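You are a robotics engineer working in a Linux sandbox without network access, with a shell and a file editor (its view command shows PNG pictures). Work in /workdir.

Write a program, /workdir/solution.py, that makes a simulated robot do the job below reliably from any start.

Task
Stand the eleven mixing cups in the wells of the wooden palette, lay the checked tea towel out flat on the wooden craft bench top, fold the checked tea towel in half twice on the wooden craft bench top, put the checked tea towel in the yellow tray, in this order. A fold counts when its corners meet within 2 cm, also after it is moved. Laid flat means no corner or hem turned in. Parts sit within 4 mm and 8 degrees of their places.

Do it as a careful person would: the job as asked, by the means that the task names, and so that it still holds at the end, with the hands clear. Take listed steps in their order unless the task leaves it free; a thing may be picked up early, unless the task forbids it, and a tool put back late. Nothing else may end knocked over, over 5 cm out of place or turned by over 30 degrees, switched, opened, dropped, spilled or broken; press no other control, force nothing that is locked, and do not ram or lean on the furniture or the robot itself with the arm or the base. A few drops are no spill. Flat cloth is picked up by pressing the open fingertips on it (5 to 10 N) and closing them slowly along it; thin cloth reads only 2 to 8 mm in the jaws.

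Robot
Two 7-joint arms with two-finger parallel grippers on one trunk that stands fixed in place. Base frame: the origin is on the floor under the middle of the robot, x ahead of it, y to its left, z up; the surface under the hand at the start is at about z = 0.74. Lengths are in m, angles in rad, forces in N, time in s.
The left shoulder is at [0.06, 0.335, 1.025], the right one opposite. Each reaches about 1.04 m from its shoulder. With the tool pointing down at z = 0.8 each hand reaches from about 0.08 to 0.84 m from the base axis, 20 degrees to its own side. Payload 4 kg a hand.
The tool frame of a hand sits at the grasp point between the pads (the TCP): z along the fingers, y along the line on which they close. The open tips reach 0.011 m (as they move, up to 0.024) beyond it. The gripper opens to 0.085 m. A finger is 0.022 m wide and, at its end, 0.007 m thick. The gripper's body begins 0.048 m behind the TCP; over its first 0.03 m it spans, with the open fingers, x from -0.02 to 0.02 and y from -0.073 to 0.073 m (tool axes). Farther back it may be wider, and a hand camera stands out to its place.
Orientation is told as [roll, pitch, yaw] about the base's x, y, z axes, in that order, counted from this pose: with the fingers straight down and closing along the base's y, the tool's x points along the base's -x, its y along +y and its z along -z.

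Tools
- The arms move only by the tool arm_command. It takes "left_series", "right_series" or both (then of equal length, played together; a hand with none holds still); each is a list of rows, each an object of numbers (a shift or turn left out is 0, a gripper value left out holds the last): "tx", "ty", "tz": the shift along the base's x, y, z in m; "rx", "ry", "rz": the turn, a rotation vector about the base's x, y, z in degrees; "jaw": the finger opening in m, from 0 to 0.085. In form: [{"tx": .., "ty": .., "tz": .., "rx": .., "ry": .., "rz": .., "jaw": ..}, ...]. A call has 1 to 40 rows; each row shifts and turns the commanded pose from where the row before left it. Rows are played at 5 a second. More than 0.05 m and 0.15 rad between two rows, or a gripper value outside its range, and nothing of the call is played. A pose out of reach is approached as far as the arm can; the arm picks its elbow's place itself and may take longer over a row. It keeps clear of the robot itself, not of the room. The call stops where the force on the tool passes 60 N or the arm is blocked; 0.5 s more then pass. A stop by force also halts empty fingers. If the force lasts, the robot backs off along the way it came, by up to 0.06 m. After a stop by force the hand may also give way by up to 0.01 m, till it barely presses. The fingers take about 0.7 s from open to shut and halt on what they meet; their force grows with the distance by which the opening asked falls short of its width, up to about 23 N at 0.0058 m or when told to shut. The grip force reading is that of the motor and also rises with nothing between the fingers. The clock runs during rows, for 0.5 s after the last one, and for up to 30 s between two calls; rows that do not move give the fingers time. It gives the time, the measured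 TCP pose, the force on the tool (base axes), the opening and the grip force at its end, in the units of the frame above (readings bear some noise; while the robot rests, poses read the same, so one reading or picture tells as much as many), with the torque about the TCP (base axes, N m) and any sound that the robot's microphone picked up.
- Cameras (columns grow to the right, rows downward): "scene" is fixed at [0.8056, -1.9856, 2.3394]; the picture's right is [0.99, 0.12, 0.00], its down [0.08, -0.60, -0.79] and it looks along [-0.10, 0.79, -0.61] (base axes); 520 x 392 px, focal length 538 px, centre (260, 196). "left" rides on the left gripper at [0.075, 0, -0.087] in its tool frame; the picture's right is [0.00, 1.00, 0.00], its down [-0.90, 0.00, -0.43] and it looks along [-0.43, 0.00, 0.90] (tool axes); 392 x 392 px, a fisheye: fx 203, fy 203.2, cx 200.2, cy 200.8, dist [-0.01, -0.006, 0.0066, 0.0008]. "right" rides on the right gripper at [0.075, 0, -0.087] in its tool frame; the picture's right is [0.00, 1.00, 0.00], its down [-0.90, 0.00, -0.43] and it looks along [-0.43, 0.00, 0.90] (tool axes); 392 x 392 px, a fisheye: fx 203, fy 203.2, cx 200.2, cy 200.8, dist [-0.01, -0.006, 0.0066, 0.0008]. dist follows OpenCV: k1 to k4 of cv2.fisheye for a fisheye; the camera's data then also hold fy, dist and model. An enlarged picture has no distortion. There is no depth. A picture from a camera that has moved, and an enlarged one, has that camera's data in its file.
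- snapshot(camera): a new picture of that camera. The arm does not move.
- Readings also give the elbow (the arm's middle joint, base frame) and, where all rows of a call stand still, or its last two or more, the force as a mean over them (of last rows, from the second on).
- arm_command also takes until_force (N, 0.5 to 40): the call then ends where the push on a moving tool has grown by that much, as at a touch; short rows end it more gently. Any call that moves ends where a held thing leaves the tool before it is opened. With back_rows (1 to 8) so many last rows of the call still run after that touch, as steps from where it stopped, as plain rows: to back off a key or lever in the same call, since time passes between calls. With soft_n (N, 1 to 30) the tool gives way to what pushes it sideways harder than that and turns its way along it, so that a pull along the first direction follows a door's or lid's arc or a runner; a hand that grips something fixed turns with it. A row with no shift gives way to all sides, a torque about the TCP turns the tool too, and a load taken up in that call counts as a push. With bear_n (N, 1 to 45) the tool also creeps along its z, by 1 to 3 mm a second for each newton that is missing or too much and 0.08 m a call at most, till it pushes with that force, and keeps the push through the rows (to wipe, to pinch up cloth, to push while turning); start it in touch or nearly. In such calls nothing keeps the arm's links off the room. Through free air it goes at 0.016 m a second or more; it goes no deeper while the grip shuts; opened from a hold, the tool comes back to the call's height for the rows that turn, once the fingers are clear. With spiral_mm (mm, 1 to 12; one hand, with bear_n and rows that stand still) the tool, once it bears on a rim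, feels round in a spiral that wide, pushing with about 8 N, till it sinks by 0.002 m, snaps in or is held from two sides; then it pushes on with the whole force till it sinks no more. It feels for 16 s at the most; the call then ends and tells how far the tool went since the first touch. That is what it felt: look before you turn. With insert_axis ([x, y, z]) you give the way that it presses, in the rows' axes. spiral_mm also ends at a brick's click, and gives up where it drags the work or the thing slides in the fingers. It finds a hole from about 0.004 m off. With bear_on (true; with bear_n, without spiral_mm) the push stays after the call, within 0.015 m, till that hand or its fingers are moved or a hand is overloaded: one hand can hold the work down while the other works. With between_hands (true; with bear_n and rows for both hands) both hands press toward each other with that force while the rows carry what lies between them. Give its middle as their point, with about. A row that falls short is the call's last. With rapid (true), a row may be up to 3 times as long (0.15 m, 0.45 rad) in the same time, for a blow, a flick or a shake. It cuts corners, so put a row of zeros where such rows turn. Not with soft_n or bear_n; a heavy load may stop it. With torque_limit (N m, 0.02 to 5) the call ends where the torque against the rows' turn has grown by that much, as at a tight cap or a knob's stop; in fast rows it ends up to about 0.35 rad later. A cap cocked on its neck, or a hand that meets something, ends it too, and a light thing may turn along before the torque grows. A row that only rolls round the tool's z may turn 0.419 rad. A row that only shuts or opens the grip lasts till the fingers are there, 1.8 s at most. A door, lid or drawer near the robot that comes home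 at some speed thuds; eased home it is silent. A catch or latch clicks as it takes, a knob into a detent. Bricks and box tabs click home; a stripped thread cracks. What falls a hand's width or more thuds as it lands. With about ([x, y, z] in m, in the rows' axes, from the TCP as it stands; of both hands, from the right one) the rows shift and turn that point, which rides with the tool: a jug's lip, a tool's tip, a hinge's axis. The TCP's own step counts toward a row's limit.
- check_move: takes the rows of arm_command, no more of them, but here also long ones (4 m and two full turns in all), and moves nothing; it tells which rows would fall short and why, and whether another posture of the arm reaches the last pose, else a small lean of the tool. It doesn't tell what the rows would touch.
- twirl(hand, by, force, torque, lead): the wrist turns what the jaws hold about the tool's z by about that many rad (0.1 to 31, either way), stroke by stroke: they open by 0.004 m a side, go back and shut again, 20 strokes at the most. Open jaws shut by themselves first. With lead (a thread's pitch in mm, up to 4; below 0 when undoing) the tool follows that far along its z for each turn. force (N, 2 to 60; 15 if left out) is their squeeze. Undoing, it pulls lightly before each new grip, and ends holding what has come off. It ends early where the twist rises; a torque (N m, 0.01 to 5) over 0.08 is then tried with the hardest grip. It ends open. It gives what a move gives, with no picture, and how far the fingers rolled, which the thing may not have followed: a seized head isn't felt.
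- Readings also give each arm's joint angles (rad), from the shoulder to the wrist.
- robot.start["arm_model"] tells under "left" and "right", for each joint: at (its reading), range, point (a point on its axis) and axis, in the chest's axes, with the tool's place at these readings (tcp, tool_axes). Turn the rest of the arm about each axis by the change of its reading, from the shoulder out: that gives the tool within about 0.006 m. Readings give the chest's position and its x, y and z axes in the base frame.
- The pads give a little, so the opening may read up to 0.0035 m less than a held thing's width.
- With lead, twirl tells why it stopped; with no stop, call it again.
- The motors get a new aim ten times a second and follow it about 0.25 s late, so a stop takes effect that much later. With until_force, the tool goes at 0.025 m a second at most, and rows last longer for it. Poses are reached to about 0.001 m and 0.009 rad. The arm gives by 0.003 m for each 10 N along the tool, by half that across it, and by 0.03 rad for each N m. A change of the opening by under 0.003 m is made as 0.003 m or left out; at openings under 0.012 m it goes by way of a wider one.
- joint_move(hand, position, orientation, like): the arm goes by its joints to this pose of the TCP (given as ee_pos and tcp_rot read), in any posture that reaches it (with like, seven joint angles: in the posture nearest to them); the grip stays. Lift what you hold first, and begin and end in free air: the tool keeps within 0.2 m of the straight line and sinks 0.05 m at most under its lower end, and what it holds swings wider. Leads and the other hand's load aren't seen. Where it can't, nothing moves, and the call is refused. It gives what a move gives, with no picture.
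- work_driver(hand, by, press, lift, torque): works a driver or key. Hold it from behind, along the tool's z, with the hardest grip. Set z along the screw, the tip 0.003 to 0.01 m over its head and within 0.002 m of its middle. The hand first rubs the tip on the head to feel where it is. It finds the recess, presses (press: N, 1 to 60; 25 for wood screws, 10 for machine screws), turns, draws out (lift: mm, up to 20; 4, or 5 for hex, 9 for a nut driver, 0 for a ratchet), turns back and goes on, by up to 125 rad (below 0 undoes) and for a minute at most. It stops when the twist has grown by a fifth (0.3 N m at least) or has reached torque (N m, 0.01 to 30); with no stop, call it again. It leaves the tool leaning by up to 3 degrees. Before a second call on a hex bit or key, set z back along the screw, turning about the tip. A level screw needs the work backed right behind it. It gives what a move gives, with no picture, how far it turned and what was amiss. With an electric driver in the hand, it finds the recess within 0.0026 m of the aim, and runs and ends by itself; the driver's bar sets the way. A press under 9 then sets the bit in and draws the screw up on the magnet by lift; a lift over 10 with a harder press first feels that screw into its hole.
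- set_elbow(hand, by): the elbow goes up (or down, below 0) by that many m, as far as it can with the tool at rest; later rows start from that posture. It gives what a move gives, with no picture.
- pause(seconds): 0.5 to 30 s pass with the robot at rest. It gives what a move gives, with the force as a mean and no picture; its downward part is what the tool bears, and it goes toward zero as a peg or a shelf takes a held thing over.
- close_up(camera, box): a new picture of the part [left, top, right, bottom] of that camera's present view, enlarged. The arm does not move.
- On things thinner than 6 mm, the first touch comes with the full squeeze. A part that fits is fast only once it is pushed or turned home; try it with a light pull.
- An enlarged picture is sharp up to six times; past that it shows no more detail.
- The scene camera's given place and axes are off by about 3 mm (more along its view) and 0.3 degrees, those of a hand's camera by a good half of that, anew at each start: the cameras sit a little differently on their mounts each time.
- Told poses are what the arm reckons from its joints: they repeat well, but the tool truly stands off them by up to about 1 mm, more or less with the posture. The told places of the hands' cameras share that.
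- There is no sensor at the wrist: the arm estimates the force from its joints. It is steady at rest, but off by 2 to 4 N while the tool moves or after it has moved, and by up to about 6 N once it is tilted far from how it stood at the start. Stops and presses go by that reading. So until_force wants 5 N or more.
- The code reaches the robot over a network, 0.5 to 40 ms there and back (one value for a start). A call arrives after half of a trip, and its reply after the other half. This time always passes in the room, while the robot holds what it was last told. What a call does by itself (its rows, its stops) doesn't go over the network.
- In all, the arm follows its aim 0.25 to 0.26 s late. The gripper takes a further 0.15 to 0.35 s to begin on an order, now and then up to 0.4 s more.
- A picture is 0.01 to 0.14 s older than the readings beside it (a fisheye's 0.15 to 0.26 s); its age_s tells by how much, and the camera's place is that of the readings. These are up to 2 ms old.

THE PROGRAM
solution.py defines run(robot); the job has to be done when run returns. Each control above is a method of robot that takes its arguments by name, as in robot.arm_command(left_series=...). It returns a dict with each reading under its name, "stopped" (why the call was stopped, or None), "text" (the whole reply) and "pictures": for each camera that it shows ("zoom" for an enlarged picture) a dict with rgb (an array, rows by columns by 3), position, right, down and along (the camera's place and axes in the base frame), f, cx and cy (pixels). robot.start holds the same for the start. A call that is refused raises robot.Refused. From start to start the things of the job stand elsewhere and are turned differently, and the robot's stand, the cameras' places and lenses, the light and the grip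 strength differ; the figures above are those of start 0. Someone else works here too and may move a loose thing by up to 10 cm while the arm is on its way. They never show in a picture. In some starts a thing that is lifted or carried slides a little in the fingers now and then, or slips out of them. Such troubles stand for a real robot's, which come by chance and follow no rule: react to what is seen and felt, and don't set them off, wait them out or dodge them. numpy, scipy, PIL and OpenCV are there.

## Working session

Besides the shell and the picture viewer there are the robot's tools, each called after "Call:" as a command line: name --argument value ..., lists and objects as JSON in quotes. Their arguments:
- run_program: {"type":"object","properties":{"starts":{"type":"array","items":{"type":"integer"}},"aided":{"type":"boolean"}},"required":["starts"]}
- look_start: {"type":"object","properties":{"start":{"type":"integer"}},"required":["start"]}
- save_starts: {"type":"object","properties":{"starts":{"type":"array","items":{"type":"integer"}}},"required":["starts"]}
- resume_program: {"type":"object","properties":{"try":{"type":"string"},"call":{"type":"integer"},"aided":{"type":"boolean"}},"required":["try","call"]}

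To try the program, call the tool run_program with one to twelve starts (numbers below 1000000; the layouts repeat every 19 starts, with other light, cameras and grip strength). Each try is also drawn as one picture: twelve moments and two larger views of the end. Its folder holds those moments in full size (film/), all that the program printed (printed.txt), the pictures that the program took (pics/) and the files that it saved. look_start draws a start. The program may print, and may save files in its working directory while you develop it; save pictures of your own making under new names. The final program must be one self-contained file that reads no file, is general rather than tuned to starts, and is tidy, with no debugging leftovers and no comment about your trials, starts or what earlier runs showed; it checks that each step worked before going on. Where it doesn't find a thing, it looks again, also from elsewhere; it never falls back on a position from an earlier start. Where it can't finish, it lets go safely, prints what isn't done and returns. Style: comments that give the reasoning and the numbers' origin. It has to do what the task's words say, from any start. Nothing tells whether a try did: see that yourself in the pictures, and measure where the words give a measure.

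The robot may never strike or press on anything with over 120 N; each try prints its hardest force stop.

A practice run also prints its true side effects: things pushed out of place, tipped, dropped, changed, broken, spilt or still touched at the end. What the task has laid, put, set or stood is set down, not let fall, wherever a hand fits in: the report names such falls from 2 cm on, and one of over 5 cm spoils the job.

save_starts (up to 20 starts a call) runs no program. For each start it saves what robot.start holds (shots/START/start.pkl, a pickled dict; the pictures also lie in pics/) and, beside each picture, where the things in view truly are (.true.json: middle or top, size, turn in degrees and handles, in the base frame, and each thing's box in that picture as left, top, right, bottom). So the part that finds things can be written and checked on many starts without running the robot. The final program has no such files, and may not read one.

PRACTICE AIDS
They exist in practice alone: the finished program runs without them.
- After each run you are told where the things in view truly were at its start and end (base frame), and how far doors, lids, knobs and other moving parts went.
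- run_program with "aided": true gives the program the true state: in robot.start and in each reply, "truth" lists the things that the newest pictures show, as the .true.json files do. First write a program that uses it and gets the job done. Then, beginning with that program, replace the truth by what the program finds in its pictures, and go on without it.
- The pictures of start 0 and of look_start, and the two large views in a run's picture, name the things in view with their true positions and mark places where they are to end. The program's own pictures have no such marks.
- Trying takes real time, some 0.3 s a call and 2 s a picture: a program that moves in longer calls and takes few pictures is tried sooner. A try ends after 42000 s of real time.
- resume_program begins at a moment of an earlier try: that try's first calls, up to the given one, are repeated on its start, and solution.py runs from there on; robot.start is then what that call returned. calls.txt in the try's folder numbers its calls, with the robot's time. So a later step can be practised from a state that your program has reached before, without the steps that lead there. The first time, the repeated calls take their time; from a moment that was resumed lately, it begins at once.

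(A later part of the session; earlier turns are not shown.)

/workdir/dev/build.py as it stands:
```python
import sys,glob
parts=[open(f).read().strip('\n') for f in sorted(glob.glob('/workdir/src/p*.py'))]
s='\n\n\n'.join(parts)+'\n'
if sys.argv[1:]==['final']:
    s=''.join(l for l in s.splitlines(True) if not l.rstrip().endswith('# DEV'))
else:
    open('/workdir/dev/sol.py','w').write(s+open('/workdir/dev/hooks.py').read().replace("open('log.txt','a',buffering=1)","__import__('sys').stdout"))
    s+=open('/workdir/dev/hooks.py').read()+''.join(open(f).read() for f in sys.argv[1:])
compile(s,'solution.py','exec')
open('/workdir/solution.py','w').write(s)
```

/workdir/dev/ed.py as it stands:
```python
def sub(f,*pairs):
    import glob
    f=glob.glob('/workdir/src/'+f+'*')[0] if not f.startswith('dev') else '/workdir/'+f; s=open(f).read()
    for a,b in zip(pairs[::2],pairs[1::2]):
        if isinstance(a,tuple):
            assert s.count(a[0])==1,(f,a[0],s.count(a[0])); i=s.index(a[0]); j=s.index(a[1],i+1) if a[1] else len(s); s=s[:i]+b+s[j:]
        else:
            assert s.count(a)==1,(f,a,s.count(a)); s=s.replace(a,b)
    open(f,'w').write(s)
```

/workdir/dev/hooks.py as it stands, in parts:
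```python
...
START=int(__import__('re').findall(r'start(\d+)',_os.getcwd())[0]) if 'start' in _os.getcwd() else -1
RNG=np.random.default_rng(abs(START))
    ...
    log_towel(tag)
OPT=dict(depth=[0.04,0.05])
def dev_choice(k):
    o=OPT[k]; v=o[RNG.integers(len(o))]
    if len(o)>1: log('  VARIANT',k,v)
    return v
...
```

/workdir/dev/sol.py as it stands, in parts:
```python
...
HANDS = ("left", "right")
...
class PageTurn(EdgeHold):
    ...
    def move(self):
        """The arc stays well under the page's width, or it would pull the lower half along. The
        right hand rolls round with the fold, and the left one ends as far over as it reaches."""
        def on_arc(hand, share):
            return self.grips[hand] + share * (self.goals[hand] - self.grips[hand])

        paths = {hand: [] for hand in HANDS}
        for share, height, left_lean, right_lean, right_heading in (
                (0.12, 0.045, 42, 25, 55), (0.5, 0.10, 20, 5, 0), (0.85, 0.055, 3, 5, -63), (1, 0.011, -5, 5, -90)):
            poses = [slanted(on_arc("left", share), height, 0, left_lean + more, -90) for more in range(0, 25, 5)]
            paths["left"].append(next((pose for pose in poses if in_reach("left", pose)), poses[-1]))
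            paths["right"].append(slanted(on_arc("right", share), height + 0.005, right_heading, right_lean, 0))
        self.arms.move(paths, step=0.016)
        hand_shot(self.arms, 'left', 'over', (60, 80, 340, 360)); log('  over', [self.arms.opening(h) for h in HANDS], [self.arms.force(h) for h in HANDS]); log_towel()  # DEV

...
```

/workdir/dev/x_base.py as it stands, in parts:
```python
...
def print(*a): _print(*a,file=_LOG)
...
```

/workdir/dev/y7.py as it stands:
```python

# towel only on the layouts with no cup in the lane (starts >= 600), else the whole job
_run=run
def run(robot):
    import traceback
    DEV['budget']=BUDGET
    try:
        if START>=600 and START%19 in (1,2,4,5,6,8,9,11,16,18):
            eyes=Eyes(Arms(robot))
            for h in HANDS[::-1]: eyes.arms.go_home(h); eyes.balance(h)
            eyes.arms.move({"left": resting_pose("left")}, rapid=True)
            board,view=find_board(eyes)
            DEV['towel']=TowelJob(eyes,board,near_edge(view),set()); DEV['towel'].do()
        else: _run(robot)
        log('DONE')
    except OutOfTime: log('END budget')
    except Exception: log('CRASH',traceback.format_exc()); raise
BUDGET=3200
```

```bash
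cd /workdir && python3 - <<'EOF'
import sys; sys.path.insert(0,'dev')
from ed import sub
sub('p8',"""        paths = {hand: [] for hand in HANDS}
        for distance, height, left_lean, right_lean in (
                (0.015, 0.025, 35, 35), (0.06, 0.05, 15, 30), (length - 0.08, 0.05, 0, 25),
                (length - 0.02, 0.03, -10, 15), (length, 0.019, -15, 10)):
""","""        paths = {hand: [] for hand in HANDS}
        leans = dev_choice('leans')
        for distance, height, left_lean, right_lean in (
                (0.015, 0.025, leans[0], 35), (0.06, 0.05, leans[1], 30), (length - 0.08, 0.05, leans[2], 25),
                (length - 0.02, 0.03, leans[3], 15), (length, 0.019, leans[4], 10)):
""")
sub('dev/hooks.py',"OPT=dict(depth=[0.04,0.05])","OPT=dict(depth=[0.04,0.05],leans=[(35,15,0,-10,-15),(42,32,22,17,15)])",
"o=OPT[k]; v=o[RNG.integers(len(o))]","o=OPT[k]; v=o[PICK[k][START] if START in PICK.get(k,{}) else RNG.integers(len(o))]",
"def dev_choice(k):","_S=[727,728,730,731,733,738,740,742,743,745,746,747]\nPICK=dict(depth={s:i%2 for i,s in enumerate(_S)},leans={s:i//2%2 for i,s in enumerate(_S)})\ndef dev_choice(k):")
sub('dev/y7.py',"BUDGET=3200","BUDGET=1500; DEV['lenient']=True")
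EOF
python3 -c "print([(s,s%19) for s in (727,728,730,731,733,738,740,742,743,745,746,747)])"; python3 dev/build.py dev/y7.py
```

```text
[(727, 5), (728, 6), (730, 8), (731, 9), (733, 11), (738, 16), (740, 18), (742, 1), (743, 2), (745, 4), (746, 5), (747, 6)]
```

Call:
run_program --starts '[727,728,730,731,733,738,740,742,743,745,746,747]' --aided true

```text
start 727: the program ran to its end; ended at 241 s after 146 calls; force stops 0; side effects: towel tray was pushed out of place; picture: runs/083_start727/film.png
truly, at the start (base frame, m): mixing cup middle [0.368, -0.331, 0.764], turned -90.0 degrees; mixing cup middle [0.368, -0.397, 0.764], turned -90.0 degrees; mixing cup middle [0.336, -0.478, 0.764], turned -91.0 degrees; mixing cup middle [0.368, -0.529, 0.764], turned -90.0 degrees; mixing cup middle [0.422, -0.309, 0.764], turned -26.0 degrees; mixing cup middle [0.428, -0.379, 0.764], turned -16.0 degrees; mixing cup middle [0.416, -0.549, 0.764], turned 102.0 degrees; mixing cup middle [0.48, -0.331, 0.764], turned -90.0 degrees; mixing cup middle [0.48, -0.397, 0.764], turned -90.0 degrees; mixing cup middle [0.417, -0.488, 0.764], turned 96.0 degrees; mixing cup middle [0.48, -0.529, 0.764], turned -90.0 degrees; checked tea towel middle [0.54, -0.084, 0.758], its own corners [[0.523, -0.113, 0.741], [0.479, 0.004, 0.741], [0.54, 0.028, 0.741], [0.642, -0.193, 0.741]], 28% lying open; wooden craft bench top top [0.695, -0.105, 0.74], turned -90.0 degrees; towel tray top [0.502, 0.22, 0.744], turned -77.0 degrees; yellow tray middle [0.502, 0.22, 0.752], turned -77.0 degrees; cup board middle [0.51, -0.43, 0.748], turned -90.0 degrees
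truly, at the end (base frame, m): mixing cup middle [0.368, -0.331, 0.764], turned -90.0 degrees; mixing cup middle [0.336, -0.478, 0.764], turned -91.0 degrees; mixing cup middle [0.368, -0.529, 0.764], turned -90.0 degrees; mixing cup middle [0.422, -0.309, 0.764], turned -26.0 degrees; mixing cup middle [0.416, -0.549, 0.764], turned 102.0 degrees; mixing cup middle [0.48, -0.331, 0.764], turned -90.0 degrees; mixing cup middle [0.48, -0.397, 0.764], turned -90.0 degrees; mixing cup middle [0.417, -0.488, 0.764], turned 96.0 degrees; mixing cup middle [0.48, -0.529, 0.764], turned -90.0 degrees; checked tea towel middle [0.66, 0.011, 0.745], its own corners [[0.689, 0.253, 0.742], [0.513, -0.055, 0.741], [0.706, -0.242, 0.759], [0.535, 0.088, 0.742]], 48% lying open; wooden craft bench top top [0.695, -0.105, 0.74], turned -90.0 degrees; towel tray top [0.502, 0.376, 0.744], turned -90.0 degrees; yellow tray middle [0.502, 0.376, 0.752], turned -90.0 degrees

start 728: the program ran to its end; ended at 401 s after 272 calls; force stops 0; side effects: towel tray was pushed out of place; picture: runs/083_start728/film.png
truly, at the start (base frame, m): mixing cup middle [0.37, -0.241, 0.758], turned -164.0 degrees; mixing cup middle [0.418, -0.297, 0.764], turned -90.0 degrees; mixing cup middle [0.429, -0.344, 0.764], turned -93.0 degrees; mixing cup middle [0.418, -0.429, 0.764], turned -90.0 degrees; mixing cup middle [0.476, -0.244, 0.764], turned -93.0 degrees; mixing cup middle [0.474, -0.33, 0.764], turned -90.0 degrees; mixing cup middle [0.474, -0.396, 0.764], turned -90.0 degrees; mixing cup middle [0.459, -0.493, 0.756], turned 177.0 degrees; mixing cup middle [0.53, -0.297, 0.764], turned -90.0 degrees; mixing cup middle [0.53, -0.363, 0.764],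 turned -90.0 degrees; mixing cup middle [0.53, -0.429, 0.764], turned -90.0 degrees; checked tea towel middle [0.577, -0.058, 0.756], its own corners [[0.531, -0.104, 0.741], [0.517, 0.024, 0.741], [0.614, 0.053, 0.741], [0.62, -0.137, 0.741]], 29% lying open; wooden craft bench top top [0.745, -0.005, 0.74], turned -90.0 degrees; towel tray top [0.552, 0.28, 0.744], turned -86.0 degrees; cup board middle [0.56, -0.33, 0.748], turned -90.0 degrees; yellow tray middle [0.552, 0.28, 0.752], turned -86.0 degrees
truly, at the end (base frame, m): mixing cup middle [0.37, -0.241, 0.758], turned -164.0 degrees; mixing cup middle [0.418, -0.297, 0.764], turned -90.0 degrees; mixing cup middle [0.429, -0.344, 0.764], turned -93.0 degrees; mixing cup middle [0.418, -0.429, 0.764], turned -90.0 degrees; mixing cup middle [0.476, -0.244, 0.764], turned -93.0 degrees; mixing cup middle [0.474, -0.33, 0.764], turned -90.0 degrees; mixing cup middle [0.474, -0.396, 0.764], turned -90.0 degrees; mixing cup middle [0.459, -0.493, 0.756], turned 177.0 degrees; mixing cup middle [0.53, -0.297, 0.764], turned -90.0 degrees; mixing cup middle [0.53, -0.363, 0.764], turned -90.0 degrees; mixing cup middle [0.53, -0.429, 0.764], turned -90.0 degrees; checked tea towel middle [0.57, 0.423, 0.748], its own corners [[0.659, 0.348, 0.75], [0.658, 0.347, 0.749], [0.667, 0.353, 0.749], [0.666, 0.361, 0.747]], 26% lying open; wooden craft bench top top [0.745, -0.005, 0.74], turned -90.0 degrees; towel tray top [0.554, 0.428, 0.744], turned -90.0 degrees; cup board middle [0.56, -0.33, 0.748], turned -90.0 degrees; yellow tray middle [0.554, 0.428, 0.752], turned -90.0 degrees
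Trying again, because right hand out of reach, approached as far as the arm can: row 4 (row 4: the arm would meet the other arm; short by 0.023 m and 0.0 rad).

start 730: the program ran to its end; ended at 258 s after 157 calls; force stops 0; side effects: towel tray was pushed out of place; picture: runs/083_start730/film.png
truly, at the start (base frame, m): mixing cup middle [0.413, -0.396, 0.764], turned -87.0 degrees; mixing cup middle [0.418, -0.447, 0.764], turned -90.0 degrees; mixing cup middle [0.418, -0.513, 0.764], turned -90.0 degrees; mixing cup middle [0.418, -0.579, 0.764], turned -90.0 degrees; mixing cup middle [0.474, -0.414, 0.764], turned -90.0 degrees; mixing cup middle [0.474, -0.48, 0.764], turned -90.0 degrees; mixing cup middle [0.474, -0.546, 0.764], turned -90.0 degrees; mixing cup middle [0.539, -0.359, 0.764], turned 171.0 degrees; mixing cup middle [0.534, -0.467, 0.764], turned -54.0 degrees; mixing cup middle [0.469, -0.598, 0.764], turned -20.0 degrees; mixing cup middle [0.53, -0.579, 0.764], turned -90.0 degrees; checked tea towel middle [0.652, -0.197, 0.759], its own corners [[0.615, -0.238, 0.741], [0.587, -0.115, 0.741], [0.631, -0.101, 0.741], [0.739, -0.264, 0.741]], 32% lying open; wooden craft bench top top [0.745, -0.155, 0.74], turned -90.0 degrees; towel tray top [0.614, 0.079, 0.744], turned -119.0 degrees; cup board middle [0.56, -0.48, 0.748], turned -90.0 degrees; wooden palette middle [0.65, -0.48, 0.758], turned -90.0 degrees
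truly, at the end (base frame, m): mixing cup middle [0.413, -0.396, 0.764], turned -87.0 degrees; mixing cup middle [0.418, -0.447, 0.764], turned -90.0 degrees; mixing cup middle [0.418, -0.513, 0.764], turned -90.0 degrees; mixing cup middle [0.418, -0.579, 0.764], turned -90.0 degrees; mixing cup middle [0.474, -0.414, 0.764], turned -90.0 degrees; mixing cup middle [0.474, -0.48, 0.764], turned -90.0 degrees; mixing cup middle [0.474, -0.546, 0.764], turned -90.0 degrees; mixing cup middle [0.539, -0.359, 0.764], turned 171.0 degrees; mixing cup middle [0.534, -0.467, 0.764], turned -54.0 degrees; mixing cup middle [0.469, -0.598, 0.764], turned -20.0 degrees; mixing cup middle [0.53, -0.579, 0.764], turned -90.0 degrees; checked tea towel middle [0.451, -0.008, 0.747], its own corners [[0.366, -0.204, 0.743], [0.409, 0.181, 0.741], [0.41, 0.16, 0.781], [0.624, -0.144, 0.741]], 55% lying open; wooden craft bench top top [0.745, -0.155, 0.74], turned -90.0 degrees; towel tray top [0.615, 0.375, 0.744], turned -90.0 degrees; yellow tray middle [0.615, 0.375, 0.752], turned -90.0 degrees

start 731: the program ran to its end; ended at 415 s after 289 calls; force stops 0; side effects: none; picture: runs/083_start731/film.png
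truly, at the start (base frame, m): mixing cup middle [0.318, -0.331, 0.764], turned -90.0 degrees; mixing cup middle [0.318, -0.397, 0.764], turned -90.0 degrees; mixing cup middle [0.255, -0.47, 0.756], turned -90.0 degrees; mixing cup middle [0.318, -0.529, 0.764], turned -90.0 degrees; mixing cup middle [0.374, -0.324, 0.764], turned 180.0 degrees; mixing cup middle [0.441, -0.506, 0.764], turned 73.0 degrees; mixing cup middle [0.374, -0.496, 0.764], turned -90.0 degrees; mixing cup middle [0.43, -0.296, 0.764], turned 91.0 degrees; mixing cup middle [0.43, -0.397, 0.764], turned -90.0 degrees; mixing cup middle [0.42, -0.45, 0.764], turned -179.0 degrees; mixing cup middle [0.389, -0.548, 0.764], turned 99.0 degrees; checked tea towel middle [0.537, -0.16, 0.757], its own corners [[0.498, -0.223, 0.741], [0.468, -0.08, 0.741], [0.525, -0.077, 0.741], [0.665, -0.236, 0.741]], 32% lying open; wooden craft bench top top [0.645, -0.105, 0.74], turned -90.0 degrees; towel tray top [0.43, 0.187, 0.744], turned -87.0 degrees; wooden palette middle [0.55, -0.43, 0.758], turned -90.0 degrees; cup board middle [0.46, -0.43, 0.748], turned -90.0 degrees
truly, at the end (base frame, m): mixing cup middle [0.318, -0.331, 0.764], turned -90.0 degrees; mixing cup middle [0.318, -0.397, 0.764], turned -90.0 degrees; mixing cup middle [0.255, -0.47, 0.756], turned -90.0 degrees; mixing cup middle [0.318, -0.529, 0.764], turned -90.0 degrees; mixing cup middle [0.374, -0.324, 0.764], turned 180.0 degrees; mixing cup middle [0.441, -0.506, 0.764], turned 73.0 degrees; mixing cup middle [0.374, -0.496, 0.764], turned -90.0 degrees; mixing cup middle [0.43, -0.296, 0.764], turned 91.0 degrees; mixing cup middle [0.43, -0.397, 0.764], turned -90.0 degrees; mixing cup middle [0.42, -0.45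, 0.764], turned -179.0 degrees; mixing cup middle [0.389, -0.548, 0.764], turned 99.0 degrees; checked tea towel middle [0.445, 0.178, 0.748], its own corners [[0.54, 0.117, 0.756], [0.545, 0.115, 0.746], [0.548, 0.119, 0.745], [0.546, 0.123, 0.745]], 26% lying open; wooden craft bench top top [0.645, -0.105, 0.74], turned -90.0 degrees; towel tray top [0.431, 0.188, 0.744], turned -87.0 degrees; yellow tray middle [0.431, 0.188, 0.752], turned -87.0 degrees; cup board middle [0.46, -0.43, 0.748], turned -90.0 degrees
Trying again, because stopped in row 7 (right hand): the held thing left the tool; the commanded pose is now the measured one.

start 733: the program ran to its end; ended at 262 s after 158 calls; force stops 0; side effects: towel tray was pushed out of place; picture: runs/083_start733/film.png
truly, at the start (base frame, m): mixing cup middle [0.368, -0.381, 0.764], turned -90.0 degrees; mixing cup middle [0.304, -0.443, 0.756], turned -91.0 degrees; mixing cup middle [0.372, -0.501, 0.764], turned 5.0 degrees; mixing cup middle [0.368, -0.579, 0.764], turned -90.0 degrees; mixing cup middle [0.424, -0.414, 0.764], turned -90.0 degrees; mixing cup middle [0.424, -0.48, 0.764], turned -90.0 degrees; mixing cup middle [0.424, -0.546, 0.764], turned -90.0 degrees; mixing cup middle [0.421, -0.363, 0.764], turned -1.0 degrees; mixing cup middle [0.48, -0.447, 0.764], turned -90.0 degrees; mixing cup middle [0.48, -0.513, 0.764], turned -90.0 degrees; mixing cup middle [0.48, -0.579, 0.764], turned -90.0 degrees; checked tea towel middle [0.561, -0.141, 0.757], its own corners [[0.527, -0.194, 0.745], [0.498, -0.045, 0.741], [0.529, -0.031, 0.758], [0.681, -0.23, 0.741]], 31% lying open; wooden craft bench top top [0.695, -0.155, 0.74], turned -90.0 degrees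; towel tray top [0.507, 0.115, 0.744], turned -62.0 degrees; yellow tray middle [0.507, 0.115, 0.752], turned -62.0 degrees; cup board middle [0.51, -0.48, 0.748], turned -90.0 degrees
truly, at the end (base frame, m): mixing cup middle [0.368, -0.381, 0.764], turned -90.0 degrees; mixing cup middle [0.304, -0.443, 0.756], turned -91.0 degrees; mixing cup middle [0.372, -0.501, 0.764], turned 5.0 degrees; mixing cup middle [0.368, -0.579, 0.764], turned -90.0 degrees; mixing cup middle [0.424, -0.414, 0.764], turned -90.0 degrees; mixing cup middle [0.424, -0.48, 0.764], turned -90.0 degrees; mixing cup middle [0.424, -0.546, 0.764], turned -90.0 degrees; mixing cup middle [0.421, -0.363, 0.764], turned -1.0 degrees; mixing cup middle [0.48, -0.447, 0.764], turned -90.0 degrees; mixing cup middle [0.48, -0.513, 0.764], turned -90.0 degrees; mixing cup middle [0.48, -0.579, 0.764], turned -90.0 degrees; checked tea towel middle [0.5, -0.015, 0.743], its own corners [[0.703, 0.118, 0.741], [0.31, 0.138, 0.747], [0.309, -0.138, 0.741], [0.678, -0.166, 0.751]], 94% lying open; wooden craft bench top top [0.695, -0.155, 0.74], turned -90.0 degrees; towel tray top [0.507, 0.376, 0.744], turned -90.0 degrees; yellow tray middle [0.507, 0.376, 0.752], turned -90.0 degrees
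Trying again, because the left hand holds no cloth.

start 738: the program ran to its end; ended at 412 s after 291 calls; force stops 0; side effects: none; picture: runs/083_start738/film.png
truly, at the start (base frame, m): mixing cup middle [0.206, -0.328, 0.756], turned -88.0 degrees; mixing cup middle [0.268, -0.397, 0.764], turned -90.0 degrees; mixing cup middle [0.247, -0.505, 0.764], turned -130.0 degrees; mixing cup middle [0.384, -0.521, 0.764], turned 14.0 degrees; mixing cup middle [0.316, -0.333, 0.764], turned 92.0 degrees; mixing cup middle [0.324, -0.43, 0.764], turned -90.0 degrees; mixing cup middle [0.324, -0.496, 0.764], turned -90.0 degrees; mixing cup middle [0.38, -0.331, 0.764], turned -90.0 degrees; mixing cup middle [0.38, -0.397, 0.764], turned -90.0 degrees; mixing cup middle [0.38, -0.463, 0.764], turned -90.0 degrees; mixing cup middle [0.322, -0.547, 0.764], turned 3.0 degrees; checked tea towel middle [0.484, -0.094, 0.758], its own corners [[0.461, -0.132, 0.741], [0.429, 0.01, 0.741], [0.45, 0.005, 0.747], [0.591, -0.184, 0.741]], 31% lying open; wooden craft bench top top [0.595, -0.105, 0.74], turned -90.0 degrees; towel tray top [0.371, 0.213, 0.744], turned -83.0 degrees; wooden palette middle [0.5, -0.43, 0.758], turned -90.0 degrees; cup board middle [0.41, -0.43, 0.748], turned -90.0 degrees
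truly, at the end (base frame, m): mixing cup middle [0.206, -0.328, 0.756], turned -88.0 degrees; mixing cup middle [0.268, -0.397, 0.764], turned -90.0 degrees; mixing cup middle [0.247, -0.505, 0.764], turned -130.0 degrees; mixing cup middle [0.384, -0.521, 0.764], turned 14.0 degrees; mixing cup middle [0.316, -0.333, 0.764], turned 92.0 degrees; mixing cup middle [0.324, -0.43, 0.764], turned -90.0 degrees; mixing cup middle [0.324, -0.496, 0.764], turned -90.0 degrees; mixing cup middle [0.38, -0.331, 0.764], turned -90.0 degrees; mixing cup middle [0.38, -0.397, 0.764], turned -90.0 degrees; mixing cup middle [0.38, -0.463, 0.764], turned -90.0 degrees; mixing cup middle [0.322, -0.547, 0.764], turned 3.0 degrees; checked tea towel middle [0.385, 0.202, 0.748], its own corners [[0.489, 0.146, 0.747], [0.482, 0.153, 0.745], [0.489, 0.146, 0.75], [0.492, 0.147, 0.749]], 26% lying open; wooden craft bench top top [0.595, -0.105, 0.74], turned -90.0 degrees; towel tray top [0.373, 0.212, 0.744], turned -83.0 degrees; yellow tray middle [0.373, 0.212, 0.752], turned -83.0 degrees; cup board middle [0.41, -0.43, 0.748], turned -90.0 degrees
Trying again, because the right hand holds no cloth.

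start 740: the program ran to its end; ended at 378 s after 276 calls; force stops 0; side effects: none; picture: runs/083_start740/film.png
truly, at the start (base frame, m): mixing cup middle [0.318, -0.281, 0.764], turned -90.0 degrees; mixing cup middle [0.318, -0.347, 0.764], turned -90.0 degrees; mixing cup middle [0.293, -0.404, 0.764], turned 103.0 degrees; mixing cup middle [0.256, -0.49, 0.756], turned 91.0 degrees; mixing cup middle [0.374, -0.314, 0.764], turned -90.0 degrees; mixing cup middle [0.374, -0.38, 0.764], turned -90.0 degrees; mixing cup middle [0.37, -0.488, 0.764], turned -123.0 degrees; mixing cup middle [0.43, -0.281, 0.764], turned -90.0 degrees; mixing cup middle [0.43, -0.347, 0.764], turned -90.0 degrees; mixing cup middle [0.43, -0.413, 0.764], turned -90.0 degrees; mixing cup middle [0.43, -0.479, 0.764], turned -90.0 degrees; checked tea towel middle [0.485, -0.006, 0.756], its own corners [[0.465, -0.048, 0.741], [0.43, 0.086, 0.741], [0.453, 0.09, 0.757], [0.607, -0.096, 0.741]], 28% lying open; wooden craft bench top top [0.645, -0.055, 0.74], turned -90.0 degrees; towel tray top [0.488, 0.254, 0.744], turned -74.0 degrees; wooden palette middle [0.55, -0.38, 0.758], turned -90.0 degrees; cup board middle [0.46, -0.38, 0.748], turned -90.0 degrees
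truly, at the end (base frame, m): mixing cup middle [0.318, -0.281, 0.764], turned -90.0 degrees; mixing cup middle [0.318, -0.347, 0.764], turned -90.0 degrees; mixing cup middle [0.293, -0.404, 0.764], turned 103.0 degrees; mixing cup middle [0.256, -0.49, 0.756], turned 91.0 degrees; mixing cup middle [0.374, -0.314, 0.764], turned -90.0 degrees; mixing cup middle [0.374, -0.38, 0.764], turned -90.0 degrees; mixing cup middle [0.37, -0.488, 0.764], turned -123.0 degrees; mixing cup middle [0.43, -0.281, 0.764], turned -90.0 degrees; mixing cup middle [0.43, -0.347, 0.764], turned -90.0 degrees; mixing cup middle [0.43, -0.413, 0.764], turned -90.0 degrees; mixing cup middle [0.43, -0.479, 0.764], turned -90.0 degrees; checked tea towel middle [0.489, 0.259, 0.749], its own corners [[0.606, 0.224, 0.746], [0.599, 0.228, 0.745], [0.59, 0.218, 0.749], [0.588, 0.219, 0.748]], 25% lying open; wooden craft bench top top [0.645, -0.055, 0.74], turned -90.0 degrees; towel tray top [0.487, 0.259, 0.744], turned -74.0 degrees; yellow tray middle [0.487, 0.259, 0.752], turned -74.0 degrees; cup board middle [0.46, -0.38, 0.748], turned -90.0 degrees

start 742: the program ran to its end; ended at 330 s after 212 calls; force stops 0; side effects: towel tray was pushed out of place; picture: runs/083_start742/film.png
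truly, at the start (base frame, m): mixing cup middle [0.463, -0.306, 0.764], turned 117.0 degrees; mixing cup middle [0.418, -0.397, 0.764], turned -90.0 degrees; mixing cup middle [0.418, -0.463, 0.764], turned -90.0 degrees; mixing cup middle [0.416, -0.52, 0.764], turned 84.0 degrees; mixing cup middle [0.608, -0.579, 0.758], turned -169.0 degrees; mixing cup middle [0.474, -0.43, 0.764], turned -90.0 degrees; mixing cup middle [0.474, -0.496, 0.764], turned -90.0 degrees; mixing cup middle [0.355, -0.315, 0.756], turned -91.0 degrees; mixing cup middle [0.53, -0.397, 0.764], turned -90.0 degrees; mixing cup middle [0.53, -0.463, 0.764], turned -90.0 degrees; mixing cup middle [0.53, -0.529, 0.764], turned -90.0 degrees; checked tea towel middle [0.646, -0.134, 0.757], its own corners [[0.622, -0.179, 0.741], [0.564, -0.061, 0.741], [0.603, -0.065, 0.759], [0.772, -0.184, 0.741]], 29% lying open; wooden craft bench top top [0.745, -0.105, 0.74], turned -90.0 degrees; towel tray top [0.544, 0.139, 0.744], turned -90.0 degrees; yellow tray middle [0.544, 0.139, 0.752], turned -90.0 degrees; cup board middle [0.56, -0.43, 0.748], turned -90.0 degrees
truly, at the end (base frame, m): mixing cup middle [0.463, -0.306, 0.764], turned 117.0 degrees; mixing cup middle [0.418, -0.397, 0.764], turned -90.0 degrees; mixing cup middle [0.418, -0.463, 0.764], turned -90.0 degrees; mixing cup middle [0.416, -0.52, 0.764], turned 84.0 degrees; mixing cup middle [0.608, -0.579, 0.758], turned -169.0 degrees; mixing cup middle [0.474, -0.43, 0.764], turned -90.0 degrees; mixing cup middle [0.474, -0.496, 0.764], turned -90.0 degrees; mixing cup middle [0.355, -0.315, 0.756], turned -91.0 degrees; mixing cup middle [0.53, -0.397, 0.764], turned -90.0 degrees; mixing cup middle [0.53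, -0.463, 0.764], turned -90.0 degrees; mixing cup middle [0.53, -0.529, 0.764], turned -90.0 degrees; checked tea towel middle [0.677, -0.001, 0.744], its own corners [[0.711, -0.251, 0.747], [0.513, 0.065, 0.741], [0.733, 0.247, 0.75], [0.56, -0.06, 0.746]], 51% lying open; wooden craft bench top top [0.745, -0.105, 0.74], turned -90.0 degrees; towel tray top [0.545, 0.375, 0.744], turned -90.0 degrees; yellow tray middle [0.545, 0.375, 0.752], turned -90.0 degrees
Trying again, because the right hand holds no cloth.
Trying again, because the corners of the first fold do not meet.

start 743: the program ran to its end; ended at 232 s after 142 calls; force stops 0; side effects: towel tray was pushed out of place; picture: runs/083_start743/film.png
truly, at the start (base frame, m): mixing cup middle [0.368, -0.381, 0.764], turned -90.0 degrees; mixing cup middle [0.368, -0.447, 0.764], turned -90.0 degrees; mixing cup middle [0.336, -0.522, 0.764], turned 130.0 degrees; mixing cup middle [0.368, -0.579, 0.764], turned -90.0 degrees; mixing cup middle [0.424, -0.414, 0.764], turned -90.0 degrees; mixing cup middle [0.424, -0.48, 0.764], turned -90.0 degrees; mixing cup middle [0.424, -0.546, 0.764], turned -90.0 degrees; mixing cup middle [0.427, -0.349, 0.764], turned -12.0 degrees; mixing cup middle [0.48, -0.447, 0.764], turned -90.0 degrees; mixing cup middle [0.48, -0.513, 0.764], turned -90.0 degrees; mixing cup middle [0.474, -0.596, 0.764], turned -4.0 degrees; checked tea towel middle [0.599, -0.192, 0.761], its own corners [[0.572, -0.221, 0.741], [0.534, -0.13, 0.776], [0.591, -0.073, 0.741], [0.679, -0.294, 0.741]], 28% lying open; wooden craft bench top top [0.695, -0.155, 0.74], turned -90.0 degrees; towel tray top [0.519, 0.185, 0.744], turned -82.0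 degrees; cup board middle [0.51, -0.48, 0.748], turned -90.0 degrees; wooden palette middle [0.6, -0.48, 0.758], turned -90.0 degrees
truly, at the end (base frame, m): mixing cup middle [0.368, -0.381, 0.764], turned -90.0 degrees; mixing cup middle [0.368, -0.447, 0.764], turned -90.0 degrees; mixing cup middle [0.336, -0.522, 0.764], turned 130.0 degrees; mixing cup middle [0.368, -0.579, 0.764], turned -90.0 degrees; mixing cup middle [0.424, -0.414, 0.764], turned -90.0 degrees; mixing cup middle [0.424, -0.48, 0.764], turned -90.0 degrees; mixing cup middle [0.424, -0.546, 0.764], turned -90.0 degrees; mixing cup middle [0.427, -0.349, 0.764], turned -12.0 degrees; mixing cup middle [0.48, -0.447, 0.764], turned -90.0 degrees; mixing cup middle [0.48, -0.513, 0.764], turned -90.0 degrees; mixing cup middle [0.474, -0.596, 0.764], turned -4.0 degrees; checked tea towel middle [0.482, 0.032, 0.744], its own corners [[0.647, -0.111, 0.741], [0.342, -0.085, 0.749], [0.304, 0.169, 0.741], [0.667, 0.175, 0.741]], 81% lying open; wooden craft bench top top [0.695, -0.155, 0.74], turned -90.0 degrees; towel tray top [0.518, 0.376, 0.744], turned -90.0 degrees; yellow tray middle [0.518, 0.376, 0.752], turned -90.0 degrees
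Trying again, because stopped in row 13 (left hand): the held thing left the tool; the commanded pose is now the measured one.

start 745: the program ran to its end; ended at 398 s after 279 calls; force stops 0; side effects: none; picture: runs/083_start745/film.png
truly, at the start (base frame, m): mixing cup middle [0.355, -0.293, 0.756], turned 95.0 degrees; mixing cup middle [0.45, -0.326, 0.764], turned -92.0 degrees; mixing cup middle [0.407, -0.406, 0.764], turned 35.0 degrees; mixing cup middle [0.393, -0.484, 0.764], turned -5.0 degrees; mixing cup middle [0.472, -0.266, 0.764], turned -44.0 degrees; mixing cup middle [0.478, -0.398, 0.764], turned 11.0 degrees; mixing cup middle [0.471, -0.491, 0.764], turned 134.0 degrees; mixing cup middle [0.53, -0.281, 0.764], turned -90.0 degrees; mixing cup middle [0.53, -0.347, 0.764], turned -90.0 degrees; mixing cup middle [0.53, -0.413, 0.764], turned -90.0 degrees; mixing cup middle [0.53, -0.479, 0.764], turned -90.0 degrees; checked tea towel middle [0.58, -0.103, 0.755], its own corners [[0.546, -0.114, 0.741], [0.549, 0.009, 0.742], [0.574, -0.009, 0.766], [0.675, -0.221, 0.741]], 31% lying open; wooden craft bench top top [0.745, -0.055, 0.74], turned -90.0 degrees; towel tray top [0.562, 0.213, 0.744], turned -103.0 degrees; yellow tray middle [0.562, 0.213, 0.752], turned -103.0 degrees; cup board middle [0.56, -0.38, 0.748], turned -90.0 degrees
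truly, at the end (base frame, m): mixing cup middle [0.355, -0.293, 0.756], turned 95.0 degrees; mixing cup middle [0.45, -0.326, 0.764], turned -92.0 degrees; mixing cup middle [0.407, -0.406, 0.764], turned 35.0 degrees; mixing cup middle [0.393, -0.484, 0.764], turned -5.0 degrees; mixing cup middle [0.472, -0.266, 0.764], turned -44.0 degrees; mixing cup middle [0.478, -0.398, 0.764], turned 11.0 degrees; mixing cup middle [0.471, -0.491, 0.764], turned 134.0 degrees; mixing cup middle [0.53, -0.281, 0.764], turned -90.0 degrees; mixing cup middle [0.53, -0.347, 0.764], turned -90.0 degrees; mixing cup middle [0.53, -0.413, 0.764], turned -90.0 degrees; mixing cup middle [0.53, -0.479, 0.764], turned -90.0 degrees; checked tea towel middle [0.579, 0.2, 0.748], its own corners [[0.661, 0.119, 0.745], [0.659, 0.126, 0.745], [0.667, 0.116, 0.749], [0.666, 0.118, 0.747]], 26% lying open; wooden craft bench top top [0.745, -0.055, 0.74], turned -90.0 degrees; towel tray top [0.563, 0.213, 0.744], turned -103.0 degrees; yellow tray middle [0.563, 0.213, 0.752], turned -103.0 degrees; cup board middle [0.56, -0.38, 0.748], turned -90.0 degrees

start 746: the program ran to its end; ended at 363 s after 251 calls; force stops 0; side effects: none; picture: runs/083_start746/film.png
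truly, at the start (base frame, m): mixing cup middle [0.368, -0.331, 0.764], turned -90.0 degrees; mixing cup middle [0.368, -0.397, 0.764], turned -90.0 degrees; mixing cup middle [0.336, -0.478, 0.764], turned -91.0 degrees; mixing cup middle [0.368, -0.529, 0.764], turned -90.0 degrees; mixing cup middle [0.422, -0.309, 0.764], turned -26.0 degrees; mixing cup middle [0.428, -0.379, 0.764], turned -16.0 degrees; mixing cup middle [0.416, -0.549, 0.764], turned 102.0 degrees; mixing cup middle [0.48, -0.331, 0.764], turned -90.0 degrees; mixing cup middle [0.48, -0.397, 0.764], turned -90.0 degrees; mixing cup middle [0.417, -0.488, 0.764], turned 96.0 degrees; mixing cup middle [0.48, -0.529, 0.764], turned -90.0 degrees; checked tea towel middle [0.54, -0.084, 0.758], its own corners [[0.523, -0.113, 0.741], [0.479, 0.004, 0.741], [0.54, 0.028, 0.741], [0.642, -0.193, 0.741]], 28% lying open; wooden craft bench top top [0.695, -0.105, 0.74], turned -90.0 degrees; towel tray top [0.502, 0.22, 0.744], turned -77.0 degrees; yellow tray middle [0.502, 0.22, 0.752], turned -77.0 degrees; cup board middle [0.51, -0.43, 0.748], turned -90.0 degrees
truly, at the end (base frame, m): mixing cup middle [0.368, -0.331, 0.764], turned -90.0 degrees; mixing cup middle [0.368, -0.397, 0.764], turned -90.0 degrees; mixing cup middle [0.336, -0.478, 0.764], turned -91.0 degrees; mixing cup middle [0.368, -0.529, 0.764], turned -90.0 degrees; mixing cup middle [0.422, -0.309, 0.764], turned -26.0 degrees; mixing cup middle [0.428, -0.379, 0.764], turned -16.0 degrees; mixing cup middle [0.416, -0.549, 0.764], turned 102.0 degrees; mixing cup middle [0.48, -0.331, 0.764], turned -90.0 degrees; mixing cup middle [0.48, -0.397, 0.764], turned -90.0 degrees; mixing cup middle [0.417,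 -0.488, 0.764], turned 96.0 degrees; mixing cup middle [0.48, -0.529, 0.764], turned -90.0 degrees; checked tea towel middle [0.508, 0.218, 0.748], its own corners [[0.621, 0.181, 0.751], [0.617, 0.171, 0.753], [0.619, 0.173, 0.746], [0.61, 0.173, 0.745]], 26% lying open; wooden craft bench top top [0.695, -0.105, 0.74], turned -90.0 degrees; towel tray top [0.502, 0.223, 0.744], turned -77.0 degrees; yellow tray middle [0.502, 0.223, 0.752], turned -77.0 degrees; cup board middle [0.51, -0.43, 0.748], turned -90.0 degrees

start 747: the program ran to its end; ended at 242 s after 155 calls; force stops 0; side effects: towel tray was pushed out of place; picture: runs/083_start747/film.png
truly, at the start (base frame, m): mixing cup middle [0.37, -0.241, 0.758], turned -164.0 degrees; mixing cup middle [0.418, -0.297, 0.764], turned -90.0 degrees; mixing cup middle [0.429, -0.344, 0.764], turned -93.0 degrees; mixing cup middle [0.418, -0.429, 0.764], turned -90.0 degrees; mixing cup middle [0.476, -0.244, 0.764], turned -93.0 degrees; mixing cup middle [0.474, -0.33, 0.764], turned -90.0 degrees; mixing cup middle [0.474, -0.396, 0.764], turned -90.0 degrees; mixing cup middle [0.459, -0.493, 0.756], turned 177.0 degrees; mixing cup middle [0.53, -0.297, 0.764], turned -90.0 degrees; mixing cup middle [0.53, -0.363, 0.764], turned -90.0 degrees; mixing cup middle [0.53, -0.429, 0.764], turned -90.0 degrees; checked tea towel middle [0.577, -0.058, 0.756], its own corners [[0.531, -0.104, 0.741], [0.517, 0.024, 0.741], [0.614, 0.052, 0.741], [0.62, -0.138, 0.741]], 29% lying open; wooden craft bench top top [0.745, -0.005, 0.74], turned -90.0 degrees; towel tray top [0.552, 0.279, 0.744], turned -86.0 degrees; cup board middle [0.56, -0.33, 0.748], turned -90.0 degrees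; wooden palette middle [0.65, -0.33, 0.758], turned -90.0 degrees
truly, at the end (base frame, m): mixing cup middle [0.37, -0.241, 0.758], turned -164.0 degrees; mixing cup middle [0.418, -0.297, 0.764], turned -90.0 degrees; mixing cup middle [0.429, -0.344, 0.764], turned -93.0 degrees; mixing cup middle [0.418, -0.429, 0.764], turned -90.0 degrees; mixing cup middle [0.476, -0.244, 0.764], turned -93.0 degrees; mixing cup middle [0.474, -0.33, 0.764], turned -90.0 degrees; mixing cup middle [0.474, -0.396, 0.764], turned -90.0 degrees; mixing cup middle [0.459, -0.493, 0.756], turned 177.0 degrees; mixing cup middle [0.53, -0.297, 0.764], turned -90.0 degrees; mixing cup middle [0.53, -0.363, 0.764], turned -90.0 degrees; mixing cup middle [0.53, -0.429, 0.764], turned -90.0 degrees; checked tea towel middle [0.657, 0.043, 0.745], its own corners [[0.539, 0.117, 0.741], [0.712, -0.194, 0.741], [0.49, -0.009, 0.742], [0.7, 0.261, 0.741]], 53% lying open; wooden craft bench top top [0.745, -0.005, 0.74], turned -90.0 degrees; towel tray top [0.554, 0.427, 0.744], turned -90.0 degrees; yellow tray middle [0.554, 0.427, 0.752], turned -90.0 degrees; wooden palette middle [0.65, -0.33, 0.758], turned -90.0 degrees
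Trying again, because the left hand holds no cloth.
```

```bash
cd /workdir && for s in 728 731 738 740 745 746; do echo "=== $s"; sed -n '/== fold 2/,$p' runs/083_start$s/log.txt | grep -v -e 'look \[' -e 'yellow tray' -e 'follow tray' -e ELBOW | cut -c1-210 | grep -e RESULT -e VARIANT -e TROUBLE -e '!!' -e 'TRUE over' -e 'TRUE laid' -e loop -e corners -e 'in tray' -e drawn -e END -e DONE -e '== '; done
```

```text
=== 728
[162 246s 1356r] == fold 2 [0.3821 0.1354] [0.5801 0.1354] [ 0.3821 -0.1606] [ 0.5811 -0.1586]
[169 261s 1403r]   loop 0.0024
[179 271s 1503r]   corners [0.0024, 0.0024]
[196 299s 1652r] RESULT standing -2.8 flat 9.3 est 9.3
[196 299s 1652r] RESULT [5. 6. 8.] share 0.254 body [1. 2.] box [4. 4.]
[219 324s 1691r]   VARIANT depth 0.05
[219 324s 1691r] == carry
[225 339s 1763r]   loop 0.0021
[235 350s 1878r]   corners [0.0046, 0.0021]
[235 350s 1878r]   VARIANT leans (35, 15, 0, -10, -15)
[238 353s 1937r]   drawn [0.0046, 0.0021] [array([-0.1, -0.8,  0.8]), array([-1.5, -1.5, -0.3])]
[238 353s 1937r]   TRUE over [[0.578, 0.073, 0.744], [0.577, 0.071, 0.741], [0.587, 0.077, 0.743], [0.582, 0.083, 0.746]] 0.19 0.83
[239 356s 1969r]   TRUE laid [[0.582, 0.146, 0.75], [0.581, 0.145, 0.749], [0.59, 0.152, 0.749], [0.588, 0.159, 0.747]] 0.2 0.8
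[243 364s 2002r]   !! arm_command  right hand out of reach, approached as far as the arm can: row 4 (row 4: the arm would meet the other arm; short by 0.023 m and 0.0 rad)
[243 364s 2002r] TROUBLE right hand out of reach, approached as far as the arm can: row 4 (row 4: the arm would meet the other arm; short by 0.023 m and 0.0 rad)
[244 364s 2003r]   !! arm_command  right hand out of reach, approached as far as the arm can: row 1 (row 1: the arm would meet the other arm; short by 0.04 m and 0.0 rad)
[272 400s 2083r] END budget
=== 731
[174 270s 1515r] == fold 2 [0.3767 0.109 ] [0.5757 0.113 ] [ 0.3727 -0.186 ] [ 0.5727 -0.188 ]
[180 284s 1564r]   loop 0.0024
[190 295s 1687r]   corners [0.0029, 0.0024]
[208 324s 1843r] RESULT standing 2.7 flat 9.8 est 10.5
[208 324s 1843r] RESULT [ 2. 12. 25.] share 0.256 body [2. 1.] box [4. 4.]
[231 348s 1877r]   VARIANT depth 0.05
[231 348s 1877r] == carry
[238 363s 1952r]   loop 0.0019
[248 374s 2066r]   corners [0.0051, 0.0019]
[248 374s 2066r]   VARIANT leans (42, 32, 22, 17, 15)
[251 378s 2117r]   drawn [0.0048, 0.0019] [array([1.3, 0.7, 1.1]), array([ 0.9, -1.2,  0. ])]
[251 378s 2117r]   TRUE over [[0.568, 0.057, 0.75], [0.572, 0.06, 0.741], [0.575, 0.064, 0.741], [0.559, 0.079, 0.742]] 0.2 0.832
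[252 380s 2143r]   TRUE laid [[0.57, 0.129, 0.754], [0.575, 0.127, 0.746], [0.578, 0.131, 0.745], [0.576, 0.136, 0.745]] 0.22 0.802
[263 390s 2176r] in tray by -0.022 [ 0.0089 -0.0095]
[266 393s 2180r] RESULT standing -0.1 flat 16.1 est 16.1
[266 393s 2180r] RESULT [ 4.  8. 14.] share 0.252 body [1. 0.] box [3. 7.]
[289 414s 2216r] in tray by -0.0209 [ 0.0101 -0.0098]
[289 414s 2216r] DONE
=== 738
[174 259s 1413r] == fold 2 [0.3819 0.107 ] [0.5779 0.106 ] [ 0.3839 -0.189 ] [ 0.5829 -0.189 ]
[181 273s 1466r]   loop 0.0022
[191 283s 1578r]   corners [0.003, 0.0022]
[209 310s 1723r] RESULT standing -6.3 flat 12.5 est 12.5
[209 310s 1723r] RESULT [ 6.  8. 12.] share 0.259 body [2. 3.] box [5. 9.]
[232 336s 1761r]   VARIANT depth 0.05
[232 336s 1761r] == carry
[239 355s 1883r]   loop 0.0048
[249 366s 2006r]   corners [0.0056, 0.0033]
[249 366s 2006r]   VARIANT leans (35, 15, 0, -10, -15)
[252 370s 2052r]   drawn [0.0052, 0.0033] [array([-1.2,  1.7, -1.9]), array([0.6, 1. , 0. ])]
[252 370s 2052r]   TRUE over [[0.576, 0.049, 0.741], [0.57, 0.057, 0.741], [0.577, 0.051, 0.745], [0.581, 0.051, 0.742]] 0.18 0.83
[253 372s 2081r]   TRUE laid [[0.583, 0.122, 0.747], [0.576, 0.13, 0.745], [0.583, 0.123, 0.75], [0.586, 0.123, 0.749]] 0.19 0.8
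[265 383s 2119r] in tray by -0.027 [ 0.0058 -0.0092]
[268 387s 2123r] RESULT standing -2.8 flat 12.4 est 12.4
[268 387s 2123r] RESULT [ 3.  4. 13.] share 0.248 body [ 0. -2.] box [3. 3.]
[291 412s 2175r] in tray by -0.0259 [ 0.0067 -0.0093]
[291 412s 2175r] DONE
=== 740
[160 232s 1242r] == fold 2 [0.386 0.106] [0.576 0.114] [ 0.385 -0.189] [ 0.584 -0.185]
[167 247s 1300r]   loop 0.0019
[177 257s 1408r]   corners [0.0024, 0.0019]
[195 284s 1547r] RESULT standing -9.5 flat 18.7 est 18.7
[195 284s 1547r] RESULT [ 6. 11. 20.] share 0.251 body [-4.  5.] box [0. 9.]
[218 309s 1585r]   VARIANT depth 0.04
[218 309s 1585r] == carry
[225 324s 1659r]   loop 0.0035
[235 335s 1815r]   corners [0.0045, 0.0035]
[235 335s 1815r]   VARIANT leans (42, 32, 22, 17, 15)
[238 338s 1860r]   drawn [0.0045, 0.0032] [array([-0.3, -2.5,  4.3]), array([ 1.3, -0.5, -2.2])]
[238 338s 1860r]   TRUE over [[0.579, 0.054, 0.747], [0.572, 0.058, 0.748], [0.56, 0.049, 0.752], [0.56, 0.054, 0.75]] 0.19 0.829
[239 340s 1889r]   TRUE laid [[0.582, 0.127, 0.746], [0.576, 0.132, 0.745], [0.565, 0.127, 0.75], [0.563, 0.126, 0.748]] 0.2 0.798
[250 350s 1926r] in tray by -0.0299 [0.0025 0.0016]
[253 354s 1930r] RESULT standing -3.6 flat 24.6 est 24.6
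[253 354s 1930r] RESULT [ 2. 13. 18.] share 0.241 body [-7.  1.] box [-2.  8.]
[276 377s 1982r] in tray by -0.0301 [0.0012 0.0014]
[276 377s 1982r] DONE
=== 745
[163 248s 1365r] == fold 2 [0.3811 0.11  ] [0.5801 0.114 ] [ 0.3831 -0.184 ] [ 0.5821 -0.184 ]
[169 262s 1412r]   loop 0.0023
[179 272s 1519r]   corners [0.0027, 0.0023]
[197 298s 1660r] RESULT standing -2.8 flat 7.0 est 7.0
[197 298s 1660r] RESULT [4. 6. 9.] share 0.253 body [1. 1.] box [4. 4.]
[220 322s 1694r]   VARIANT depth 0.05
[220 322s 1694r] == carry
[227 341s 1831r]   loop 0.002
[237 351s 1925r]   corners [0.0043, 0.002]
[237 351s 1925r]   VARIANT leans (35, 15, 0, -10, -15)
[240 355s 1977r]   drawn [0.0039, 0.002] [array([-3.2,  0.1, -2. ]), array([0.1, 2.2, 0.7])]
[240 355s 1977r]   TRUE over [[0.59, 0.07, 0.741], [0.587, 0.074, 0.741], [0.597, 0.067, 0.747], [0.594, 0.072, 0.744]] 0.19 0.832
[241 357s 2010r]   TRUE laid [[0.594, 0.139, 0.746], [0.59, 0.145, 0.745], [0.599, 0.138, 0.749], [0.598, 0.14, 0.747]] 0.2 0.8
[253 369s 2051r] in tray by -0.0118 [ 0.0183 -0.0071]
[256 373s 2055r] RESULT standing -3.1 flat 10.8 est 10.8
[256 373s 2055r] RESULT [ 3.  7. 13.] share 0.247 body [-0. -2.] box [2. 4.]
[279 398s 2109r] in tray by -0.0134 [ 0.0147 -0.0106]
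[279 398s 2109r] DONE
=== 746
[134 215s 1207r] == fold 2 [0.3807 0.107 ] [0.5767 0.111 ] [ 0.3867 -0.187 ] [ 0.5797 -0.183 ]
[141 228s 1258r]   loop 0.002
[151 239s 1359r]   corners [0.0025, 0.002]
[169 268s 1509r] RESULT standing -3.3 flat 16.8 est 16.8
[169 268s 1509r] RESULT [ 9. 10. 15.] share 0.252 body [0. 1.] box [3. 4.]
[192 293s 1546r]   VARIANT depth 0.04
[192 293s 1546r] == carry
[199 308s 1624r]   loop 0.0027
[209 320s 1765r]   corners [0.004, 0.0027]
[209 320s 1765r]   VARIANT leans (42, 32, 22, 17, 15)
[212 323s 1822r]   drawn [0.004, 0.0027] [array([-0.7, -0.7, -0.4]), array([ 0. , -1. ,  0.9])]
[212 323s 1822r]   TRUE over [[0.582, 0.061, 0.753], [0.575, 0.049, 0.749], [0.577, 0.056, 0.742], [0.568, 0.056, 0.741]] 0.2 0.822
[213 325s 1850r]   TRUE laid [[0.586, 0.134, 0.75], [0.581, 0.124, 0.753], [0.582, 0.126, 0.746], [0.574, 0.127, 0.745]] 0.21 0.791
[225 337s 1893r] in tray by -0.0277 [ 0.0071 -0.0012]
[228 340s 1896r] RESULT standing -1.1 flat 12.8 est 12.8
[228 340s 1896r] RESULT [ 7. 10. 16.] share 0.245 body [-2. -1.] box [2. 3.]
[251 363s 1940r] in tray by -0.0278 [ 0.0062 -0.0024]
[251 363s 1940r] DONE
```

```bash
cd /workdir && for s in 727 730 733 742 743 747; do echo "=== $s"; grep -e '== ' -e TROUBLE -e END -e FLAT -e 'strip' -e RESULT runs/083_start$s/log.txt | cut -c1-130; done
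```

```text
=== 727
[43 52s 75r] == unravel 0
[76 115s 661r] == unravel 0
[108 175s 1131r] == unravel 0
[146 241s 1595r] END budget
=== 730
[46 61s 86r] == unravel 0
[79 122s 578r] == by hem 0.277 -1 [(0.055, 0.0), (0.04, 0.052)]
[95 150s 793r] == unravel 0
[128 215s 1330r] == smooth 6.0 [-0.1059  0.0193]
[141 228s 1385r] == by hem 0.312 -1 [(0.055, 0.0), (0.04, 0.052)]
[157 258s 1610r] END budget
=== 733
[43 54s 76r] == unravel 0
[76 114s 609r] == by hem 0.249 -1 [(0.055, 0.0), (0.04, 0.052)]
[92 144s 831r] == unravel 0
[97 157s 883r] TROUBLE the left hand holds no cloth
[106 164s 908r] == unravel 1
[142 232s 1368r] == by hem 0.212 -1 [(0.055, 0.0), (0.04, 0.052)]
[158 262s 1578r] END budget
=== 742
[43 57s 79r] == unravel 0
[48 69s 135r] TROUBLE the right hand holds no cloth
[57 76s 165r] == unravel 1
[90 132s 593r] == by hem 0.261 -1 [(0.04, 0.052), (0.04, 0.052)]
[106 160s 814r] == by hem 0.21 1 [(0.04, 0.052), (0.04, 0.052)]
[122 189s 999r] == smooth 6.0 [-0.0843 -0.034 ]
[135 204s 1052r] FLAT
[135 204s 1053r] == fold 1 1 shear -7.9 twist 18
[163 251s 1314r] RESULT [29. 35.] share 0.513 body [-3. 11.] box [ 4. 23.]
[163 251s 1314r] TROUBLE the corners of the first fold do not meet
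[174 264s 1331r] == unravel 0
[212 330s 1852r] END budget
=== 743
[46 57s 79r] == unravel 0
[68 108s 560r] TROUBLE stopped in row 13 (left hand): the held thing left the tool; the commanded pose is now the measured one
[81 123s 660r] == unravel 0
[114 188s 1314r] == smooth 5.0 [-0.1323  0.    ]
[127 201s 1371r] == by hem 0.21 -1 [(0.04, 0.052), (0.04, 0.052)]
[142 232s 1571r] END budget
=== 747
[43 51s 70r] == unravel 0
[77 109s 597r] == by hem 0.266 -1 [(0.04, 0.052), (0.04, 0.052)]
[93 135s 796r] == by hem 0.241 1 [(0.04, 0.052), (0.055, 0.0)]
[109 165s 1048r] == unravel 0
[114 178s 1102r] TROUBLE the left hand holds no cloth
[123 185s 1129r] == unravel 1
[155 242s 1559r] END budget
```

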